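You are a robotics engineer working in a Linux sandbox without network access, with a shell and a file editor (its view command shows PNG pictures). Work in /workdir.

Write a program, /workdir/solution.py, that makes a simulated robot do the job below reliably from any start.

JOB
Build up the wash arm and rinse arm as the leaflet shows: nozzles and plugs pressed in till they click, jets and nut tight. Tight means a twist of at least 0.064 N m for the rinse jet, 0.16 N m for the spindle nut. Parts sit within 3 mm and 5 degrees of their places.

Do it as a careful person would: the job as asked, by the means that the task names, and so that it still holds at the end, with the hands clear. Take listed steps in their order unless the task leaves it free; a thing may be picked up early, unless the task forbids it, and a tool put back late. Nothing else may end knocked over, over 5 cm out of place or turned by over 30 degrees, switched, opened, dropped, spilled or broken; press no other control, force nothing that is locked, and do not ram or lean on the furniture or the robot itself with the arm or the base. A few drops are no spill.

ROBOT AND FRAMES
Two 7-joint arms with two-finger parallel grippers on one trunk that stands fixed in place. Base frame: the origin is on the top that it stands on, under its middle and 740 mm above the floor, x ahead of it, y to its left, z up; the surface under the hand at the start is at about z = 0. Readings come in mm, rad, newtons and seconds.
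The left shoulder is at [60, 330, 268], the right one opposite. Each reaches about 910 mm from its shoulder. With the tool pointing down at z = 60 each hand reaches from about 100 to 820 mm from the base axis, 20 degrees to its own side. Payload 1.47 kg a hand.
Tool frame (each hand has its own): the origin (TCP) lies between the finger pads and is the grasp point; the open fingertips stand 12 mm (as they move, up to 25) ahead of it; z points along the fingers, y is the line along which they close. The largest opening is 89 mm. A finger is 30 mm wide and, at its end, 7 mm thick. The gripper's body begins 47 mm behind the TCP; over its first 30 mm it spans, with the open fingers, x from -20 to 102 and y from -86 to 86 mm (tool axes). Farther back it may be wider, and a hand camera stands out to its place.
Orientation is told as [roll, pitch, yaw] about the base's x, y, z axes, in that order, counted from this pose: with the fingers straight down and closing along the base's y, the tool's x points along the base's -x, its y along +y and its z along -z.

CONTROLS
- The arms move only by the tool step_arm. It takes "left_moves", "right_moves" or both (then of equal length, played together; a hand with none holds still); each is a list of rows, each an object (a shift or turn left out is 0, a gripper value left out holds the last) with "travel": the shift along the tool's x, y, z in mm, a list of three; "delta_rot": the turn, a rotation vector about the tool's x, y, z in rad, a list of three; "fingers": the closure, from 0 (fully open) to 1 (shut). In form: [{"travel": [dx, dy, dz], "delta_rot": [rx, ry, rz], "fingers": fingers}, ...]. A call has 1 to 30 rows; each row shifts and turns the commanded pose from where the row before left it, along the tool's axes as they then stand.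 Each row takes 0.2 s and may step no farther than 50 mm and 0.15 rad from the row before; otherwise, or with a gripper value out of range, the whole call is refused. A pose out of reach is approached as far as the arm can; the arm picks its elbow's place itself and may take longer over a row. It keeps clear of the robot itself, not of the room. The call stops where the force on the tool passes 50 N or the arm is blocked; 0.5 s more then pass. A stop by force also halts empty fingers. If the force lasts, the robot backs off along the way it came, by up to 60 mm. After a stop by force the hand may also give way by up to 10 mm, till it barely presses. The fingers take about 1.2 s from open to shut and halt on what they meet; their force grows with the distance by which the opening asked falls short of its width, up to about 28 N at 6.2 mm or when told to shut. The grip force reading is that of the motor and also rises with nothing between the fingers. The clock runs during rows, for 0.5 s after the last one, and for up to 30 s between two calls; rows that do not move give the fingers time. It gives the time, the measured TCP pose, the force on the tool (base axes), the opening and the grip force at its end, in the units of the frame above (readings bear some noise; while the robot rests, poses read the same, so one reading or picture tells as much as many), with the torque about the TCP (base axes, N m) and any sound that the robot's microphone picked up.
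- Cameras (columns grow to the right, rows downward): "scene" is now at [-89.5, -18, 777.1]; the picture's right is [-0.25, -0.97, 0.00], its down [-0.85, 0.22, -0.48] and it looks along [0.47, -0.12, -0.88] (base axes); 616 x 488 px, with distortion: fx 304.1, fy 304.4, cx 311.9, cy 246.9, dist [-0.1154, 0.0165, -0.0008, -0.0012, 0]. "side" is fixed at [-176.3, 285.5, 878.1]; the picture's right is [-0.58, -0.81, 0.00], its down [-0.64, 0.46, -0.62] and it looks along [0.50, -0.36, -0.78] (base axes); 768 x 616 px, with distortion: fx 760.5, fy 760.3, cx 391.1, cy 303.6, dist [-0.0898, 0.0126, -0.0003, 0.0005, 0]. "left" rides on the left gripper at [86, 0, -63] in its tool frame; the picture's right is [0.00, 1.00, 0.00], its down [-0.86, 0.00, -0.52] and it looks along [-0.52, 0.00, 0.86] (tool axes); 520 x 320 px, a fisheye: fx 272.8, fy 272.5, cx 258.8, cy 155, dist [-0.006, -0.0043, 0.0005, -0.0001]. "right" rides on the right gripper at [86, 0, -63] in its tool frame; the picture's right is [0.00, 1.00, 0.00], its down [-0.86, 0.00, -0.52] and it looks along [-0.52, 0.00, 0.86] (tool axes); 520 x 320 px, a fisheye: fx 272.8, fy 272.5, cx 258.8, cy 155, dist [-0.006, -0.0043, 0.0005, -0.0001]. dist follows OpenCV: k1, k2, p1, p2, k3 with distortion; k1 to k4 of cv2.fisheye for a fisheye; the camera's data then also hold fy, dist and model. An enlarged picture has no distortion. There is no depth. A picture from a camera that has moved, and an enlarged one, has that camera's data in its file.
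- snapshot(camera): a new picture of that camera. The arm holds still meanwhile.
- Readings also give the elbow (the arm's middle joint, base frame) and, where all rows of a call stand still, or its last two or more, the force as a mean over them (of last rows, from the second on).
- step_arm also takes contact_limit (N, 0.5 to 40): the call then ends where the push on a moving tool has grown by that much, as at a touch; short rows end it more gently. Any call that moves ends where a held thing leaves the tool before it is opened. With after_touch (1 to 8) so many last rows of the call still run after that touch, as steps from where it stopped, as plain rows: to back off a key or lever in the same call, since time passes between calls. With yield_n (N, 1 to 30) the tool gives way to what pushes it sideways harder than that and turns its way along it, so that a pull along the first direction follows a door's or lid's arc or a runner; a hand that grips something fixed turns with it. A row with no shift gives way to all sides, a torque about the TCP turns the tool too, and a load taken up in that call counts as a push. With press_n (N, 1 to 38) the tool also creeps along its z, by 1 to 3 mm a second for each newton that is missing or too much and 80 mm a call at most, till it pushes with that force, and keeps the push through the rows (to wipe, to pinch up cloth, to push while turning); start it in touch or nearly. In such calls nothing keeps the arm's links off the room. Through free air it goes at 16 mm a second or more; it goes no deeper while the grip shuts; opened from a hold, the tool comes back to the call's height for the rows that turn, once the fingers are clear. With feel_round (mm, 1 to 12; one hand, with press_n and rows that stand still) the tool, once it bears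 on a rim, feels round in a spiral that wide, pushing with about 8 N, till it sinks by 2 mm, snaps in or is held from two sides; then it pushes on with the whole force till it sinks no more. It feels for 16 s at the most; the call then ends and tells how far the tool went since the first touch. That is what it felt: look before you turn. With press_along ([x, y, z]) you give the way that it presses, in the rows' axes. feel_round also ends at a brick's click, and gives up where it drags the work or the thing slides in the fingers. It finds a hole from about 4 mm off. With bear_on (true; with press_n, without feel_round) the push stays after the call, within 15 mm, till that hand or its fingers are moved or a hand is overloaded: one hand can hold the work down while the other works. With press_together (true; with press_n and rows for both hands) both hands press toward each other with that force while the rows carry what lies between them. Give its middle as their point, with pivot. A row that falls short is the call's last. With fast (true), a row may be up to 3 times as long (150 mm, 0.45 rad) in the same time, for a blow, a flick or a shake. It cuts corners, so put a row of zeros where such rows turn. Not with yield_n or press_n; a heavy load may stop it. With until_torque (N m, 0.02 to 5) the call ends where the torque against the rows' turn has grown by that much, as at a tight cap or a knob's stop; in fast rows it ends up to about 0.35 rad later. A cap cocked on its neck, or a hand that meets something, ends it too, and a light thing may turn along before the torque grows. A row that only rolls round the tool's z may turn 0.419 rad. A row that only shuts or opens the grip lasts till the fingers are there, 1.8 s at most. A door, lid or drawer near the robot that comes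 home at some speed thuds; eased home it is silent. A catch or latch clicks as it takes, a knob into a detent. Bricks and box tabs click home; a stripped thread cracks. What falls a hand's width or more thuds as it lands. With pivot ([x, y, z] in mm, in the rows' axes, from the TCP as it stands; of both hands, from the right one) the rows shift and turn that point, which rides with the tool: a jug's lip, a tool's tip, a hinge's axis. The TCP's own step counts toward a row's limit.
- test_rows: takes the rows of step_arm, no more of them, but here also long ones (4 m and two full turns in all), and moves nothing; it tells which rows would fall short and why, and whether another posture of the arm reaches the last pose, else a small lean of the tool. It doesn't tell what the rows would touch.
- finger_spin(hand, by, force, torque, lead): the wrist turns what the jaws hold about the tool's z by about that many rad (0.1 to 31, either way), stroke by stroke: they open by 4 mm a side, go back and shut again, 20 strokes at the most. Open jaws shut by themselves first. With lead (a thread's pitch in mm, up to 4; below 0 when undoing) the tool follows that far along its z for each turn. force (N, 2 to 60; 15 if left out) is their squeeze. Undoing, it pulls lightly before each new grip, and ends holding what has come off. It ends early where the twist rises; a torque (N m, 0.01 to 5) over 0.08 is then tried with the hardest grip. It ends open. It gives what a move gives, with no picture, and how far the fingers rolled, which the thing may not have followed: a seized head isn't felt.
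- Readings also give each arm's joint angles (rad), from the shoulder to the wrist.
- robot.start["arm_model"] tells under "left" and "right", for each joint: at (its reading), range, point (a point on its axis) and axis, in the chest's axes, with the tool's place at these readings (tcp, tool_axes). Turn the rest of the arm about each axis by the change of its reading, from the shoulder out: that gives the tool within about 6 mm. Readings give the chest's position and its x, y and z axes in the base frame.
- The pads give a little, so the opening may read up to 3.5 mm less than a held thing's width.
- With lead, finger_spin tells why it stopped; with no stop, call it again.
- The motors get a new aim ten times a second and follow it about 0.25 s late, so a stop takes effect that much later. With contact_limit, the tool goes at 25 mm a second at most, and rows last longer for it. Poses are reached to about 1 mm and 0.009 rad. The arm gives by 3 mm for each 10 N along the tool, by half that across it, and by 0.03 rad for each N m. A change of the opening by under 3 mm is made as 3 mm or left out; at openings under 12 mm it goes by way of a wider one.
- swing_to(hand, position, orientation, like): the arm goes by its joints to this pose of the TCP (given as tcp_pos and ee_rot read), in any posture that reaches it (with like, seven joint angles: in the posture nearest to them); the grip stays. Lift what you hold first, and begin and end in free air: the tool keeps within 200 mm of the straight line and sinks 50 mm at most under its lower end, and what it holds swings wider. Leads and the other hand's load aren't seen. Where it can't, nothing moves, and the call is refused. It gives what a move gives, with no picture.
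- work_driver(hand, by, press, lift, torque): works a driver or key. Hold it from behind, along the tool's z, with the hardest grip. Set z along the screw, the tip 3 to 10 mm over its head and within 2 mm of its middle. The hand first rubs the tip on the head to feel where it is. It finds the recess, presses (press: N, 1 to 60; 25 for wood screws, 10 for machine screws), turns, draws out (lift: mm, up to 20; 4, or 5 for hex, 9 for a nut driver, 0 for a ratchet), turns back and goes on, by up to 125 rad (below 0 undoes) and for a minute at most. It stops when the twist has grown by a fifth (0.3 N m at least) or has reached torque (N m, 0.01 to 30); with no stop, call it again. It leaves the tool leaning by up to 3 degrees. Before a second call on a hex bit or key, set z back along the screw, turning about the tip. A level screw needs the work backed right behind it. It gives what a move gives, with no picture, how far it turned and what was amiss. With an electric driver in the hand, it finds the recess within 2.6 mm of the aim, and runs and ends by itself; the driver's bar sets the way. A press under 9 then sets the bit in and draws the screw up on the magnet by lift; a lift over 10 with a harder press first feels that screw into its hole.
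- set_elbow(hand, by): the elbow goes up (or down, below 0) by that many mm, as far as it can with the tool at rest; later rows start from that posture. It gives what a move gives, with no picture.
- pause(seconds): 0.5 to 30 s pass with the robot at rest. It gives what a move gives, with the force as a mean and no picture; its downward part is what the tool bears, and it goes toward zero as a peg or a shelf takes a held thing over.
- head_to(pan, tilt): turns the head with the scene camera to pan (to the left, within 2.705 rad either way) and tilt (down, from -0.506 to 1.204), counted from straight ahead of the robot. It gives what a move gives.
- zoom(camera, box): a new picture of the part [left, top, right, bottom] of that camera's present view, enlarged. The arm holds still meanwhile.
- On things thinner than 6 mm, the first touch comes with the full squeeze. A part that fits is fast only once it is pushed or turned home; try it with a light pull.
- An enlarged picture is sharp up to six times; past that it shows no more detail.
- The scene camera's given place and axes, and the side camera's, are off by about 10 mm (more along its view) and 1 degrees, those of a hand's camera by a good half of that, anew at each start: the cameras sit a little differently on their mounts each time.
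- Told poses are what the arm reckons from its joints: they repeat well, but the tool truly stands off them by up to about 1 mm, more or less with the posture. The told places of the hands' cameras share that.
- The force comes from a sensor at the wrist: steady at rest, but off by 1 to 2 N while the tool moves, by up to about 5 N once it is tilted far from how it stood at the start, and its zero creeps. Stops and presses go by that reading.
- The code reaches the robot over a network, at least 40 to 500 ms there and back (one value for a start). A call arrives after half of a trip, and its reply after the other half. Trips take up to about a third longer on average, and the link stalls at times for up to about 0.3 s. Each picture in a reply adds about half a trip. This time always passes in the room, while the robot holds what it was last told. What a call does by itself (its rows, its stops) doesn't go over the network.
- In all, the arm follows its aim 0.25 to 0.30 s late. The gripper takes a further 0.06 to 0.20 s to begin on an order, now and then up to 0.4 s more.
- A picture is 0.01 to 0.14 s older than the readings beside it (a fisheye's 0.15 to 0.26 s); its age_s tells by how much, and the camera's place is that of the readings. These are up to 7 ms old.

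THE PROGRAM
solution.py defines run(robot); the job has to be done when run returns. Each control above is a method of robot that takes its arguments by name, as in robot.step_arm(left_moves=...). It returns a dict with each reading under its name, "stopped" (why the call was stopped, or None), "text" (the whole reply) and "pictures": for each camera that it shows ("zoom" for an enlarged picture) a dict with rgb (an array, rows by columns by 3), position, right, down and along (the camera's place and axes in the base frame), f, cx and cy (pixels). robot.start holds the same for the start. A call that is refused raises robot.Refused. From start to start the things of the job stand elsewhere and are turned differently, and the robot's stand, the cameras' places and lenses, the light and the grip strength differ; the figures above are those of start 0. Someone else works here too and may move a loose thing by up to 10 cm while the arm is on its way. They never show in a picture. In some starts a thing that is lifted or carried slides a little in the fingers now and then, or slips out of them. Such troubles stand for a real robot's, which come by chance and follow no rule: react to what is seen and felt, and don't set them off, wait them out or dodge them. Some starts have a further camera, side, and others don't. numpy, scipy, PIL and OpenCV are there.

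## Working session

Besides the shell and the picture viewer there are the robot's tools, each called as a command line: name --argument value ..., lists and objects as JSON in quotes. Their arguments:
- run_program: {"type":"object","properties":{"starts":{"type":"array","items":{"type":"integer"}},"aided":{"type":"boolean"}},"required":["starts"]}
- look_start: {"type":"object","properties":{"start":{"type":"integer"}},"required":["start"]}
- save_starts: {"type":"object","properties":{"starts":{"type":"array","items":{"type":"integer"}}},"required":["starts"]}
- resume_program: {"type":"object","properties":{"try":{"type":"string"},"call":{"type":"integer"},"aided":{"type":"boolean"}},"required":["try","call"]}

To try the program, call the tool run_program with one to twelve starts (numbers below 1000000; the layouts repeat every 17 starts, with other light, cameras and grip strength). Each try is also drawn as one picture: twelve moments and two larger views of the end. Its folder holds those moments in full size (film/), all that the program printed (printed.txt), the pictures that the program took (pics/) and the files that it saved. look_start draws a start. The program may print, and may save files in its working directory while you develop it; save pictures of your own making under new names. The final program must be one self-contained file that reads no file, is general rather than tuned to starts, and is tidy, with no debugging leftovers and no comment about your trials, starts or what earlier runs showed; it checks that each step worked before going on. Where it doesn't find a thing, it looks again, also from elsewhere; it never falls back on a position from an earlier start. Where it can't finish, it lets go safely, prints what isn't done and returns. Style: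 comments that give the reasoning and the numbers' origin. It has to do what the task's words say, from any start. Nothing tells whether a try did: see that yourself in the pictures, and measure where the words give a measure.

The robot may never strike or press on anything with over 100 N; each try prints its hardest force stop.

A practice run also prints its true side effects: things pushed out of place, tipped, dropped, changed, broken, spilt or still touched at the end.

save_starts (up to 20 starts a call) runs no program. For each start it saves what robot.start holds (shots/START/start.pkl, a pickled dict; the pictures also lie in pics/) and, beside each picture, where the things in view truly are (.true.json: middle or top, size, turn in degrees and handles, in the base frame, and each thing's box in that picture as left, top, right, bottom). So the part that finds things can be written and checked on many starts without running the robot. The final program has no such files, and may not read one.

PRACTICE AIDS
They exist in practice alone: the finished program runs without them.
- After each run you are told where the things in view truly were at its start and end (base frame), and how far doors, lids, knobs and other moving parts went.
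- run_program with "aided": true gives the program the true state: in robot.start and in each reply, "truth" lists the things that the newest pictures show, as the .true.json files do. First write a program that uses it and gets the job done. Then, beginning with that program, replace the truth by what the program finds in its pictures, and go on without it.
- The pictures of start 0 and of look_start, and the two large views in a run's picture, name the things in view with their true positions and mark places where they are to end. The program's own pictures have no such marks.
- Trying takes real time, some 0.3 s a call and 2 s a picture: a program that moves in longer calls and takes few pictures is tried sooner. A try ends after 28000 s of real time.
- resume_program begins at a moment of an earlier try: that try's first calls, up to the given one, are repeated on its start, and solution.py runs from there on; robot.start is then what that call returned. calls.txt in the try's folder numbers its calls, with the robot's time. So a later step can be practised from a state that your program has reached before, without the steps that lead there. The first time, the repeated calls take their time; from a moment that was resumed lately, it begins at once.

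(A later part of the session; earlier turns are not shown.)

```bash
cd /workdir && ls && wc -l src/*.py && ls dev && ls runs | tail -20
```

```text
dev
pics
runs
shots
solution.py
src
start0
    10 src/00_head.py
   202 src/10_geometry.py
   146 src/20_arm.py
    17 src/30_bench.py
   219 src/35_parts.py
   349 src/40_motion.py
   362 src/50_vision.py
   178 src/60_looking.py
   236 src/65_scene.py
   362 src/70_grasps.py
   339 src/75_handling.py
   354 src/80_job.py
     4 src/90_main.py
  2778 total
arms.py
base0.py
build.sh
cal0.py
calls.py
cam.py
ck.py
cover.py
dims.py
drops.py
ev.py
final.sh
kin.py
mock.py
mos.py
mount0.pkl
off.py
pics.py
r_full.py
r_short.py
r_simple.py
r_toss.py
r_washdrop.py
rect.py
resume.sh
show.py
snaps.py
sub.py
surv.py
t.sh
toss.py
tr.sh
trace.py
v0.py
wall.py
where.py
xp.py
xq.py
038_start72
038_start74
038_start75
038_start77
038_start79
038_start80
038_start82
038_start83
038_start84
039_start2
039_start5
040_start2
041_start2
042_start2
043_start1
043_start12
043_start4
043_start8
044_start3
044_start9
```

```bash
cd /workdir && cat src/00_head.py src/10_geometry.py src/30_bench.py
```

```text
"""Builds up the wash arm and the rinse arm on their manifold, in the leaflet's order.

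The hands' cameras are calibrated on the racks and the head's camera on the mat. The head surveys the bench, and a
hand's camera then measures each part by fitting its outline. A part that lies on its side or its head is stood up
first. Rings and arms are centred on the spindle by touch. Nozzles and plugs are pressed in till they click, and the
jets are turned to a torque, while the other hand holds the arm; the nut comes last. Each step is checked by sight,
force or sound, and after trouble it is tried again from a fresh look.

Lengths are in mm, forces in N and angles in rad unless degrees are named. Places are in the base frame.
"""
from collections import namedtuple
from contextlib import suppress
from functools import lru_cache
from itertools import islice, product, takewhile

import cv2
import numpy as np
from scipy import fft, ndimage
from scipy.optimize import least_squares
from scipy.spatial.transform import Rotation

HANDS = ("left", "right")
OTHER = {"left": "right", "right": "left"}
UP = np.array([0.0, 0.0, 1.0])
TOOL_DOWN = np.diag([-1.0, 1.0, -1.0])


class Trouble(Exception):
    """A step didn't work out; it may be tried again after a fresh look."""


class NoWay(Trouble):
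    """No posture or path was found; nothing has moved."""


class Dropped(Trouble):
    """A part has left the fingers."""


# A picture that makes no sense may show up as an error in the numerics; that too calls for a fresh look.
SETBACKS = (Trouble, ValueError, IndexError, cv2.error)


# ---------------------------------------------------------------- geometry

def norm(v):
    return np.linalg.norm(v, axis=-1)


def unit(v):
    v = np.asarray(v, float)
    return v / np.maximum(norm(v), 1e-12)[..., None]


def level(v):
    return np.asarray(v) * [1.0, 1.0, 0.0]


def wrap(angle, period=2 * np.pi):
    return (angle + period / 2) % period - period / 2


def heading(v):
    return np.arctan2(v[1], v[0])


def toward(angle):
    return np.array([np.cos(angle), np.sin(angle), 0.0])


def angle_between(a, b):
    return np.arccos(np.clip(unit(a) @ unit(b), -1, 1))


def turn(vector):
    return cv2.Rodrigues(np.array(vector, float))[0]


def turn_of(matrix):
    return Rotation.from_matrix(matrix).as_rotvec()


def shortest_turn(a, b):
    """The least rotation that takes direction a to direction b."""
    axis = np.cross(unit(a), unit(b))
    if norm(axis) < 1e-9:
        axis = np.cross(a, np.eye(3)[np.argmin(np.abs(a))])
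    return turn(unit(axis) * angle_between(a, b))


def about_z(a):
    c, s = np.cos(a), np.sin(a)
    m = np.zeros(np.shape(a) + (3, 3))
    m[..., 0, 0], m[..., 0, 1], m[..., 1, 0], m[..., 1, 1], m[..., 2, 2] = c, -s, s, c, 1
    return m


def about_y(a):
    c, s = np.cos(a), np.sin(a)
    m = np.zeros(np.shape(a) + (3, 3))
    m[..., 0, 0], m[..., 0, 2], m[..., 2, 0], m[..., 2, 2], m[..., 1, 1] = c, s, -s, c, 1
    return m


def aim(yaw, pitch=0.0, roll=0.0):
    """Tool axes, from degrees. At 0 the fingers point down and the camera looks forward;
    a pitch above 0 swings the fingers forward and the camera down, one below 0 lifts the camera."""
    yaw, pitch, roll = np.radians([yaw, pitch, roll])
    return about_z(yaw) @ about_y(-pitch) @ turn([roll, 0, 0]) @ TOOL_DOWN


class Pose:
    """A place p and axes R (as columns). Calling it takes points from its frame to the outer one."""

    def __init__(self, p, R=None):
        self.p = np.array(p, float)
        self.R = np.eye(3) if R is None else np.array(R, float)

    def __call__(self, points):
        return np.asarray(points, float) @ self.R.T + self.p

    def __mul__(self, other):
        return Pose(self(other.p), self.R @ other.R)

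    def __add__(self, shift):
        return Pose(self.p + shift, self.R)

    def local(self, points):
        return (np.asarray(points, float) - self.p) @ self.R

    def inverse(self):
        return Pose(-self.R.T @ self.p, self.R.T)

    def turned(self, rotation, pivot):
        return Pose(pivot + rotation @ (self.p - pivot), rotation @ self.R)

    x = property(lambda self: self.R[:, 0])
    y = property(lambda self: self.R[:, 1])
    z = property(lambda self: self.R[:, 2])


class Solid:
    """A box, or a cylinder along z, between the corners low and high in the frame of a pose."""

    def __init__(self, low, high, pose=None, cylinder=False):
        low, high = np.array(low, float), np.array(high, float)
        self.pose = (pose or Pose([0, 0, 0])) * Pose((low + high) / 2)
        self.half, self.cylinder = np.abs(high - low) / 2, cylinder

    def moved(self, pose):
        return Solid(-self.half, self.half, pose * self.pose, self.cylinder)

    def grown(self, margin):
        return Solid(-self.half - margin, self.half + margin, self.pose, self.cylinder)

    def extent(self):
        """Half its size along each of the base's axes."""
        return np.abs(self.pose.R) @ self.half

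    def top(self):
        return self.pose.p[2] + self.extent()[2]

    def distance(self, points):
        """Signed distance of points from the surface."""
        c = np.abs(self.pose.local(points))
        if self.cylinder:
            d = [np.hypot(c[..., 0], c[..., 1]) - self.half[0], c[..., 2] - self.half[2]]
        else:
            d = [c[..., i] - self.half[i] for i in range(3)]
        return np.sqrt(sum(np.maximum(e, 0) ** 2 for e in d)) + np.minimum(np.maximum.reduce(d), 0)

    def outward(self, point):
        """The direction from the surface to a point."""
        return unit(self.distance(point + np.eye(3)) - self.distance(point - np.eye(3)))

    def skin(self, spacing):
        """Points all over the surface."""
        grid = np.stack(np.meshgrid(*[np.linspace(-1, 1, 2 + int(2 * h / spacing)) for h in self.half]), -1).reshape(-1, 3)
        grid = grid[np.abs(grid).max(1) > 0.999]
        if self.cylinder:
            grid[:, :2] = unit(grid[:, :2]) * np.abs(grid[:, :2]).max(1, keepdims=True)
        return self.pose(grid * self.half)


BALL = unit(Solid([-1, -1, -1], [1, 1, 1]).skin(0.9))      # points all over a ball of radius 1


def cylinder(radius, low, high, pose=None):
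    return Solid([-radius, -radius, low], [radius, radius, high], pose, True)


def nearest(solids, point):
    return min(solids, key=lambda solid: solid.distance(point))


def gap(points, solids):
    """The distances of points from the nearest of the solids."""
    return np.min([solid.distance(points) for solid in solids], 0)


def apart(points, solids, least):
    """Whether all points are at least so far from all solids."""
    points = points.reshape(-1, 3)
    low, high = points.min(0) - least, points.max(0) + least
    for solid in solids:
        reach = solid.extent()
        if (solid.pose.p - reach < high).all() and (solid.pose.p + reach > low).all():
            near = points[points[:, 2] < solid.pose.p[2] + reach[2] + least]
            if solid.distance(near).min() < least:
                return False
    return True


# ---------------------------------------------------------------- the bench

MAT_TOP, RACK_TOP, SOCKET_FLOOR = 8.0, 20.0, 10.0       # a part in a rack's hole sits with its lower end at the last
CLUTTER_TOP = 44.0      # no loose part stands higher than this

# What is fixed, in the frame of the mat (origin on the table under its middle), measured in calibrated pictures.
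MAT = Solid([-170, -340, 0], [170, 340, MAT_TOP])
RACKS = {"left": Solid([-80, 176, MAT_TOP], [70, 320, RACK_TOP]), "right": Solid([-80, -322, MAT_TOP], [15, -230, RACK_TOP])}
RESTS = [Solid([x - 31, y - 5, MAT_TOP], [x + 31, y + 5, 16]) for x, y in ((-130, 20), (-130, -180), (122, 218), (122, -18))]
TABLE = Solid([-900, -1500, -100], [900, 900, 0])
WALLS = [Solid([-1500, 601.5, -100], [900, 900, 2000]), Solid([420, -1500, -100], [900, 900, 2000])]     # left and ahead
NEXT_PLACE = Solid([-400, -1500, 0], [300, -630, 400])
LEAFLET = Solid([0, -225, -5], [200, 225, 315], Pose([188, 0, 0], about_y(0.52)))       # its stand may be shifted along y
# The head's mast between the arms, in the base frame: the plate that sticks out ahead, the foot, the pole and the head.
MAST = [Solid([-160, -28, 106], [81, 28, 124]), cylinder(52, 0, 106), Solid([-220, -50, 0], [25, 50, 760]),
        Solid([-260, -110, 700], [-20, 110, 950])]
```

```bash
cd /workdir && cat src/20_arm.py src/35_parts.py
```

```text
# ---------------------------------------------------------------- the arms' build

# Offsets from joint to joint, and on to the TCP, with all joints at 0: start["arm_model"] folded back
# to that posture. The joints turn about z and y by turns; the left arm mirrors the right one.
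SHOULDER = {"left": np.array([60.0, 330.0, 268.0]), "right": np.array([60.0, -330.0, 268.0])}
MIRROR = {"left": -1.0, "right": 1.0}
LINK = np.array([[0, 0, 0], [0, 0, 293], [52.5, 0, 0], [-77.5, 0, 342.5], [0, 0, 0], [-76, 0, 97], [0, 0, 149.8]])
JOINT_LOW = np.array([-3.054, -2.024, -3.054, -0.052, -3.054, -1.658, -3.054])
JOINT_HIGH = np.array([3.054, 2.059, 3.054, 3.159, 3.054, 3.106, 3.054])
JOINT_SPRINGS = np.array([2400.0, 1240, 530, 730, 430, 660, 1600])      # N m/rad, from how the joints' readings give under a push
TOOL_GIVE = np.diag([0.15, 0.15, 0.3])                                  # mm/N in the tool's axes, on top of the joints' give
HALF_TURN = np.diag([-1.0, -1.0, 1.0])

# Balls that cover the links as the head camera shows them: link, centre from that link's joint, radius.
ARM_BALLS = np.array([
    [0, 0, 0, -240, 62], [0, 0, 0, -180, 55], [0, 0, 0, -120, 52], [0, 0, 0, -60, 52], [0, 0, -35, 0, 54],
    [0, 0, 20, 0, 52], [1, 0, 85, 0, 52], [1, 0, 95, 60, 46], [1, 0, 80, 120, 48], [1, 0, 15, 135, 50],
    [1, 0, 0, 190, 48], [2, 0, 0, -55, 48], [2, 35, 5, -15, 54], [2, 52, -30, 0, 48], [3, 0, -80, 0, 56],
    [3, -40, -82, 40, 48], [3, -75, -65, 80, 46], [3, -77, -5, 80, 48], [3, -77, 0, 135, 46], [3, -77, 0, 185, 46],
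    [4, 0, -5, -115, 46], [4, 0, -55, -85, 36], [4, 0, -65, -40, 34], [4, 0, -55, 0, 42], [5, 0, 0, 0, 46],
    [5, -40, 0, 0, 46], [5, -76, 0, -20, 46], [5, -76, 0, 25, 44], [5, -76, 0, 70, 42]])

FULL_OPENING = 88.7
FINGER_HALF = 15.0      # half a finger's width
CAMERA_AT = np.array([86.0, 0.0, -63.0])


def tip_depth(opening):
    """How far the fingertips stand ahead of the TCP, measured by touching the table."""
    return float(np.interp(opening, [30, 40, 55, 70, 80, 88.7], [25.0, 24.2, 22.1, 19.0, 15.9, 12.2]))


def finger_solids(opening):
    """Pad, back plate and knuckle of each finger in the tool frame, as the other hand's camera shows them."""
    tip, y = tip_depth(opening), opening / 2
    return [Solid([-wide, side * (y + inner), tip - back], [wide, side * (y + outer), tip - front])
            for side in (1, -1)
            for wide, inner, outer, front, back in ((FINGER_HALF, 0, 7, 0, 42), (11, 7, 12, 5, 42), (15, 0, 26, 40, 75),
                                                    (8, 26, 43, 48, 100))]


# The gripper's body, the box on its back, the camera and its bracket.
BODY_SOLIDS = [Solid([-22, -50, -80], [30, 50, -47]), Solid([-30, -50, -115], [34, 50, -80]), cylinder(44, -160, -115),
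               Solid([-58, -22, -122], [-30, 22, -79]), Solid([72, -15, -100], [111, 15, -63]),
               Solid([30, -8, -128], [84, 8, -86])]


@lru_cache
def hand_skin(opening):
    """Points all over the hand. All but the fingers' ends are given 3 mm more: they are less well known,
    and swing farther when the tool leans a little."""
    fingers = finger_solids(opening)
    return np.concatenate([s.skin(4) if i % 4 < 2 else s.grown(3).skin(7) for i, s in enumerate(fingers)]
                          + [s.grown(3).skin(9) for s in BODY_SOLIDS])


def hand_balls(opening):
    """A coarse cover of the hand (x, y, z, radius in the tool frame) for moves through free air."""
    tip, y = tip_depth(opening), opening / 2
    balls = [[0, 0, -125, 48], [-42, 0, -100, 30], [92, 0, -81, 27], [55, 0, -107, 22]]
    for side in (1, -1):
        balls += [[3, side * 20, -75, 40], [0, side * (y + 4), tip - 12, 20], [0, side * (y + 10), tip - 42, 24],
                  [0, side * (y + 26), tip - 72, 28]]
    return np.array(balls, float)


def chain(hand, q):
    """The axes of the seven links, and the places of the seven joints and the TCP, for postures q[..., 7]."""
    q = np.asarray(q, float)
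    axes, places = [], [np.broadcast_to(SHOULDER[hand], q.shape[:-1] + (3,))]
    for i in range(7):
        step = about_y(q[..., i]) if i % 2 else about_z(MIRROR[hand] * q[..., i])
        axes.append(axes[-1] @ step if i else step)
        places.append(places[-1] + axes[-1] @ LINK[i])
    return np.stack(axes, -3), np.stack(places, -2)


def tool_pose(hand, q):
    axes, places = chain(hand, q)
    return Pose(places[7], axes[6] @ HALF_TURN)


def jacobian(hand, q):
    axes, places = chain(hand, q)
    a = np.stack([axes[..., i, :, 1] if i % 2 else MIRROR[hand] * axes[..., i, :, 2] for i in range(7)], -2)
    shift = np.cross(a, places[..., 7:, :] - places[..., :7, :]) / 1000
    return np.swapaxes(np.concatenate([shift, a], -1), -1, -2)


def joint_room(q):
    return np.minimum(q - JOINT_LOW, JOINT_HIGH - q).min(-1)


def postures(hand, pose, count=120):
    """The postures that reach a tool pose. With the last joint stepped through its range the wrist's place
    is known; its distance from the shoulder gives the elbow's angle, and the other joints follow."""
    m = MIRROR[hand]
    q7 = np.linspace(JOINT_LOW[6], JOINT_HIGH[6], count)
    R6 = pose.R @ HALF_TURN @ about_z(-m * q7)
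    wrist = pose.p - R6 @ (LINK[5] + LINK[6]) - SHOULDER[hand]
    upper, fore = LINK[1] + LINK[2], LINK[3]
    a, b = norm(upper), norm(fore)
    found = []
    with np.errstate(invalid="ignore", divide="ignore"):
        q4 = (np.arctan2(upper[0], upper[2]) - np.arctan2(fore[0], fore[2])
              + np.arccos((norm(wrist) ** 2 - a * a - b * b) / (2 * a * b)))
        e = about_y(-q4) @ upper + fore
        g = np.einsum("nji,nj->ni", R6, wrist)
        first = np.arcsin(-g[:, 1] / e[:, 0])
        for q5 in (first, wrap(np.pi - first)):
            q6 = wrap(np.arctan2(e[:, 0] * np.cos(q5), e[:, 2]) - np.arctan2(g[:, 0], g[:, 2]))
            R3 = R6 @ about_y(-q6) @ about_z(-q5) @ about_y(-q4)
            for s in (1, -1):
                q1 = np.arctan2(s * R3[:, 1, 2], s * R3[:, 0, 2])
                q3 = np.arctan2(s * R3[:, 2, 1], -s * R3[:, 2, 0])
                q2 = s * np.arccos(R3[:, 2, 2].clip(-1, 1))
                found.append(np.stack([m * q1, q2, m * q3, q4, m * q5, q6, q7], 1))
        q = np.concatenate(found)
        return q[joint_room(q) > 0.12]


def follow(hand, q, goal):
    """The postures that step_arm goes through on a straight move: it takes the least joint motion.
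    None where the move would run into a joint's end or out of reach."""
    start = tool_pose(hand, q)
    shift, twist = goal.p - start.p, turn_of(goal.R @ start.R.T)
    steps = 1 + int(max(norm(shift) / 15, norm(twist) / 0.06))
    path = [np.array(q, float)]
    for share in np.r_[np.arange(1, steps + 1) / steps, 1]:
        now, J = tool_pose(hand, path[-1]), jacobian(hand, path[-1])
        error = np.r_[(start.p + share * shift - now.p) / 1000, turn_of(turn(share * twist) @ start.R @ now.R.T)]
        path.append(path[-1] + J.T @ np.linalg.solve(J @ J.T + 1e-5 * np.eye(6), error))
    path = np.array(path)
    smooth = np.abs(np.diff(path, axis=0)).max() < 0.25 and norm(tool_pose(hand, path[-1]).p - goal.p) < 1
    return path if smooth and joint_room(path).min() > min(0.06, joint_room(path[0]) - 0.005) else None


def arm_balls(hand, q, tool_balls):
    """Centres [..., n, 3] and radii [n] of the balls that cover an arm and what is fixed to its tool."""
    axes, places = chain(hand, q)
    link = ARM_BALLS[:, 0]
    arm = places[..., link, :] + (axes[..., link, :, :] @ (ARM_BALLS[:, 1:4] * [1, MIRROR[hand], 1])[..., None])[..., 0]
    tool = places[..., 7:, :] + tool_balls[:, :3] @ np.swapaxes(axes[..., 6, :, :] @ HALF_TURN, -1, -2)
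    return np.concatenate([arm, tool], -2), np.r_[ARM_BALLS[:, 4], tool_balls[:, 3]]



# ---------------------------------------------------------------- the parts

def ramp(value, low, high):
    return np.clip((value - low) / (high - low), 0, 1)


def ratio(rgb, a, b):
    """The log ratio of two channels: it hardly changes between light and shade. The 8 calms the grain in the dark."""
    return np.log((rgb[..., a] + 8) / (rgb[..., b] + 8))


# How like a colour each pixel is, from 0 to 1, in pictures balanced so that the racks' white is 200.
def bluish(rgb):        # the mat
    return ramp(ratio(rgb, 2, 0), 0.25, 0.6)


def not_bluish(rgb):
    return 1 - bluish(rgb)


def blue(rgb):          # blue over green is 0.4 for the mat and 0.7 for a nozzle
    return ramp(ratio(rgb, 2, 1), 0.47, 0.62)


def red(rgb):           # red over green is 0.2 to 0.4 for yellow and brass, 0.7 for orange and 1.3 for red; less in glare
    return ramp(ratio(rgb, 0, 1), 0.25, 0.55) * ramp(ratio(rgb, 1, 2), 0.6, 0.35)


def orange(rgb):
    return ramp(ratio(rgb, 0, 1), 0.3, 0.55) * ramp(ratio(rgb, 1, 2), 0.15, 0.4)


def golden(rgb):        # brass turns olive where it mirrors the mat
    return ramp(np.abs(ratio(rgb, 0, 1) - 0.1), 0.52, 0.4) * ramp(ratio(rgb, 1, 2), 0.1, 0.45) * ramp(ratio(rgb, 0, 2), -0.1, 0.2)


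def green(rgb):
    return ramp(ratio(rgb, 1, 0), 0.25, 0.55) * ramp(ratio(rgb, 1, 2), 0.0, 0.2)


def black(rgb):
    return ramp(rgb.max(-1), 85, 45) * ramp(np.abs(ratio(rgb, 2, 0)), 0.55, 0.3)


def white(rgb):
    return ramp(rgb.min(-1), 110, 150)


def lathe(profile, at=(0, 0, 0), count=36):
    """Points on a body of revolution, from pairs of radius and height."""
    angles = np.linspace(0, 2 * np.pi, count, endpoint=False)
    return np.concatenate([np.c_[r * np.cos(angles), r * np.sin(angles), np.full(count, h)] for r, h in profile]) + at


def slab(quarter, *heights):
    """Points on a prism, from a quarter of its outline."""
    return np.array([[i * x, j * y, h] for x, y in quarter for i in (1, -1) for j in (1, -1) for h in heights], float)


def end_face(body, side):
    return body[side * body[:, 2] > (side * body[:, 2]).max() - 0.1]


class Feature:
    """Edges to look for: the outline of convex bodies, less what lies behind `front`. `signal` tells the colour
    inside it. With `facing` it shows only from one end of the part (+1 or -1), or only from the side (0)."""

    def __init__(self, bodies, signal=None, spacing=1.0, facing=None, front=()):
        self.bodies, self.signal, self.spacing, self.facing, self.front = list(bodies), signal, spacing, facing, list(front)


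# Where the fingers can take a part: the middle along its x and z, half the length along z, and the width.
Band = namedtuple("Band", "x z half width")


class Kind:
    """One kind of part. Its frame has z up along its axis when it is fitted, and the origin in the middle of the
    band that the fingers take it by. Heights are given from its lower end. `bodies` are convex, the main one first."""

    def __init__(self, name, count, colour, band, width, bodies, bore=0.0):
        self.name, self.count, self.colour, self.width, self.bore = name, count, colour, width, bore
        self.middle, self.band = np.mean(band), (band[1] - band[0]) / 2
        self.bodies = [(body if isinstance(body, np.ndarray) else lathe(body)) - UP * self.middle for body in bodies]
        self.points = np.concatenate(self.bodies)
        self.top, self.radius = self.points[:, 2].max(), norm(self.points).max()
        self.solids = [cylinder(norm(b[:, :2]).max(), b[:, 2].min(), b[:, 2].max()) for b in self.bodies]
        self.core = self.solids     # what the hand that grips it has to stay out of
        self.balls = np.array([[0, 0, 0, self.radius]])
        # How far along z the middle of its outline lies.
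        self.bulk = np.average([s.pose.p[2] for s in self.solids], weights=[s.half[0] * s.half[2] for s in self.solids])
        self.bands = [Band(0, 0, self.band, width)]
        self.features = [Feature(self.bodies, colour)]
        for side in (1, -1):
            ends = [(side * body[:, 2]).max() for body in self.bodies]
            beyond = [body for body, end in zip(self.bodies, ends) if end > ends[0]]
            self.features += [Feature([end_face(self.bodies[0], side)], facing=side, front=beyond)]
            self.features += [Feature([end_face(body, side)], facing=side) for body in beyond]
            if bore:
                self.features += [Feature([lathe([(bore / 2, side * (max(ends) - 0.8))])], facing=side)]


class Bar(Kind):
    """A spray arm: a bar along x with blind holes, and a hub. Its polished sides mirror what is round them, so its
    `features` are only the edges of its top faces. `edges` are all that it has, for when it may lie in any way."""

    def __init__(self, name, quarter, thickness, hub, bore, holes):
        super().__init__(name, 1, None, (0, hub[1]), hub[0], [slab(quarter, 0, thickness), [(hub[0] / 2, 0), (hub[0] / 2, hub[1])]], bore)
        self.face, self.half_widths = thickness - self.middle, np.array(quarter, float)
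        rims = [lathe([(size / 2, self.face)], [side * x, 0, 0]) for x, size in holes for side in (1, -1)]
        self.solids[0] = Solid(self.bodies[0].min(0), self.bodies[0].max(0))
        waist = [1, quarter[1][1] / quarter[0][1], 1]      # the bar tapers
        self.core = [Solid(self.bodies[0].min(0) * waist, self.bodies[0].max(0) * waist), self.solids[1]]
        self.balls = np.array([[x, 0, 0, hub[0] / 2] for x in np.linspace(-0.92, 0.92, 15) * quarter[-1][0]])
        self.edges = [Feature(self.bodies, spacing=4, facing=0)]
        for side in (-1, 1):
            face, disc = (end_face(body, side) for body in self.bodies)
            self.features = [Feature([face], None, 4, side, self.bodies[1:]),
                             *[Feature(rims, None, 1.5, side)] * (side > 0),
                             Feature([disc], None, 2, side, [face] * (side < 0)),        # flush underneath
                             Feature([lathe([(bore / 2, side * (self.top - 0.8))])], None, 1.5, side)]
            self.edges += self.features + [Feature(self.bodies, None, 4, side, [face, disc])]

    def band_at(self, reach, half=None):
        """The bar's sides at some distance from the hub, or only their top `2 * half` mm."""
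        half = half or self.solids[0].half[2]
        return Band(reach, self.face - half, half, round(2 * float(np.interp(abs(reach) - FINGER_HALF, *self.half_widths.T)), 1))


def washer(name, colour, outer, bore, height):
    return Kind(name, 1, colour, (0, height), outer, [[(outer / 2, 0), (outer / 2, height)]], bore)


# All sizes in mm, measured in enlarged pictures of calibrated cameras and by gripping.
SEAL = washer("seal ring", green, 54, 35, 8)
THRUST = washer("thrust washer", white, 46, 13, 8)
SPACER = washer("spacer sleeve", golden, 28, 13, 16)
TOP_WASHER = washer("top washer", orange, 32, 13, 8)
BUSH = Kind("bearing bush", 1, black, (22, 31), 38, [[(19, 22.3), (19, 30.7)], [(9, 0), (10, 1), (10, 22.3)]], 13)
NOZZLE = Kind("wash nozzle", 6, blue, (10, 21.5), 20.8, [[(10.4, 10), (10.4, 21.5), (6, 26)], [(3.6, 0), (5.1, 1.5), (5.1, 10)]])
PLUG = Kind("end plug", 2, red, (10.5, 25), 25, [[(12.1, 10.5), (12.1, 24.6), (10.7, 26)], [(5.5, 0), (7, 1.5), (7, 10.5)]])
JET = Kind("rinse jet", 4, golden, (8.5, 19.5), 21,
           [[(10.4, 8.5), (10.4, 19), (9, 20.5)], [(3, 0), (4, 2.5), (4, 8.5)], [(4.8, 20.5), (4, 25)]])
NUT = Kind("spindle nut", 1, black, (12.5, 25), 35.7, [[(17.8, 12.5), (17.8, 25)], [(11.5, 0), (11.5, 12.5)]])
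for stemmed in (BUSH, NOZZLE, PLUG, JET, NUT):      # the second body is the stem
    stemmed.bands.append(Band(0, stemmed.solids[1].pose.p[2], stemmed.solids[1].half[2] - 1, 2 * stemmed.solids[1].half[0]))
LOBES = [(12.1, 7), (17.4, 1.9)]        # the nut's knob is a star: three bars with pointed ends and a chamfered top
STAR = [np.r_[slab(LOBES, -6, 5.6), slab(0.95 * np.array(LOBES), 6.4)] @ about_z(k * np.pi / 3) for k in range(3)]
NUT.features = [Feature(STAR, black)] + [Feature([end_face(b, side) for b in STAR], facing=side) for side in (1, -1)]
WASH_ARM = Bar("wash arm", [(0, 24), (185, 17.6), (192, 15), (197.5, 9), (199.5, 0)], 20, (58, 26), 21,
               [(60, 11), (100, 11), (140, 11), (180, 14.6)])
RINSE_ARM = Bar("rinse arm", [(0, 11.2), (145.5, 9.6), (150.5, 8), (153.5, 4.5), (154.5, 0)], 15, (42, 18), 13,
                [(70, 9), (135, 9)])
ARMS = (WASH_ARM, RINSE_ARM)
# The rinse arm weighs 1.6 N and can be carried by its bar. The wash arm weighs 3.7 N, and tips in such a grip.
RINSE_ARM.bands += [RINSE_ARM.band_at(side * reach) for reach in (40, 70, 100, 135) for side in (1, -1)]
SMALL_KINDS = (SEAL, THRUST, SPACER, TOP_WASHER, BUSH, NOZZLE, PLUG, JET, NUT)

# The manifold's origin is on the table under its axis, so its heights are those of the base frame.
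MANIFOLD = Kind("manifold", 1, None, (0, 0), 140, [
    [(69.4, 8), (69.4, 19.3)], [(34.4, 28.8), (30, 39)], [(16.5, 39), (16.5, 46), (15, 47.5)], [(6, 48), (6, 132.4)],
    [(4, 132.4), (4, 145.5), (3.2, 146.4)]])
MANIFOLD.solids += [cylinder(62.5, 19, 25), cylinder(48, 19, 29)]       # the bolts' heads, and the foot's slope
MANIFOLD.features = [Feature([lathe([(69.4, 19.3)], count=90)], spacing=3, front=MANIFOLD.bodies[1:]),
                     Feature([lathe([(5.4, 24.1)], 57 * toward(np.pi / 4 + k * np.pi / 2)) for k in range(4)], spacing=2,
                             front=MANIFOLD.bodies[1:]),
                     Feature([lathe([(30, 39.2)], count=60)], spacing=2, front=MANIFOLD.bodies[2:]),
                     Feature(MANIFOLD.bodies[3:], spacing=1.5)]


class Part:
    """A part where it was last seen or put. `close` tells that a hand's camera has measured it there."""

    def __init__(self, kind, pose, share=1.0, close=False):
        self.kind, self.pose, self.share, self.close = kind, pose, share, close
        self.carried = []       # the parts that are fitted to it

    def move(self, pose):
        for part in self.carried:
            part.move(pose * self.pose.inverse() * part.pose)
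        self.pose = pose

    def blend(self, pose):
        """Goes halfway to a new finding, where that is no surer than the earlier ones."""
        self.move(Pose((self.pose.p + pose.p) / 2, turn(turn_of(pose.R @ self.pose.R.T) / 2) @ self.pose.R))

    def heights(self):
        z = self.pose(self.kind.points)[:, 2]
        return z.min(), z.max()

    def bounds(self):
        """Solids that surely hold the part. From the head alone, it isn't sure which way a turned part lies."""
        if self.close or self.kind in ARMS or len(self.kind.bodies) == 1:
            return [solid.grown(1 if self.close else 4) for solid in self.solids()]
        low, high = self.heights()
        return [cylinder(self.kind.radius + 3, low - 4, high + 5, Pose(level(self.pose.p)))]

    def bodies(self):
        return [self.pose(body) for body in self.kind.bodies]

    def features(self):
        return self.kind.edges if self.kind in ARMS and self.tilt() > 25 else self.kind.features

    def solids(self):
        return [solid.moved(self.pose) for solid in self.kind.solids]

    def skin(self, spacing):
        return np.concatenate([solid.skin(spacing) for solid in self.solids()])

    def tilt(self):
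        return np.degrees(angle_between(self.pose.z, UP))

    def roll(self):
        """How far an arm is turned about its length: 0 when it is the right way up."""
        return np.arctan2(self.pose.y[2], self.pose.z[2])

    def __repr__(self):  #DEV
        return f"{self.kind.name.split()[-1] if self.kind in (NOZZLE, PLUG, JET, NUT, BUSH) else self.kind.name.split()[0]}{np.round(self.pose.p, 1)} t{self.tilt():.0f} a{np.degrees(heading(self.pose.z if self.tilt() > 30 and self.tilt() < 150 else self.pose.x)):.0f} s{self.share:.2f}{'' if self.close else '?'}"  #DEV
```

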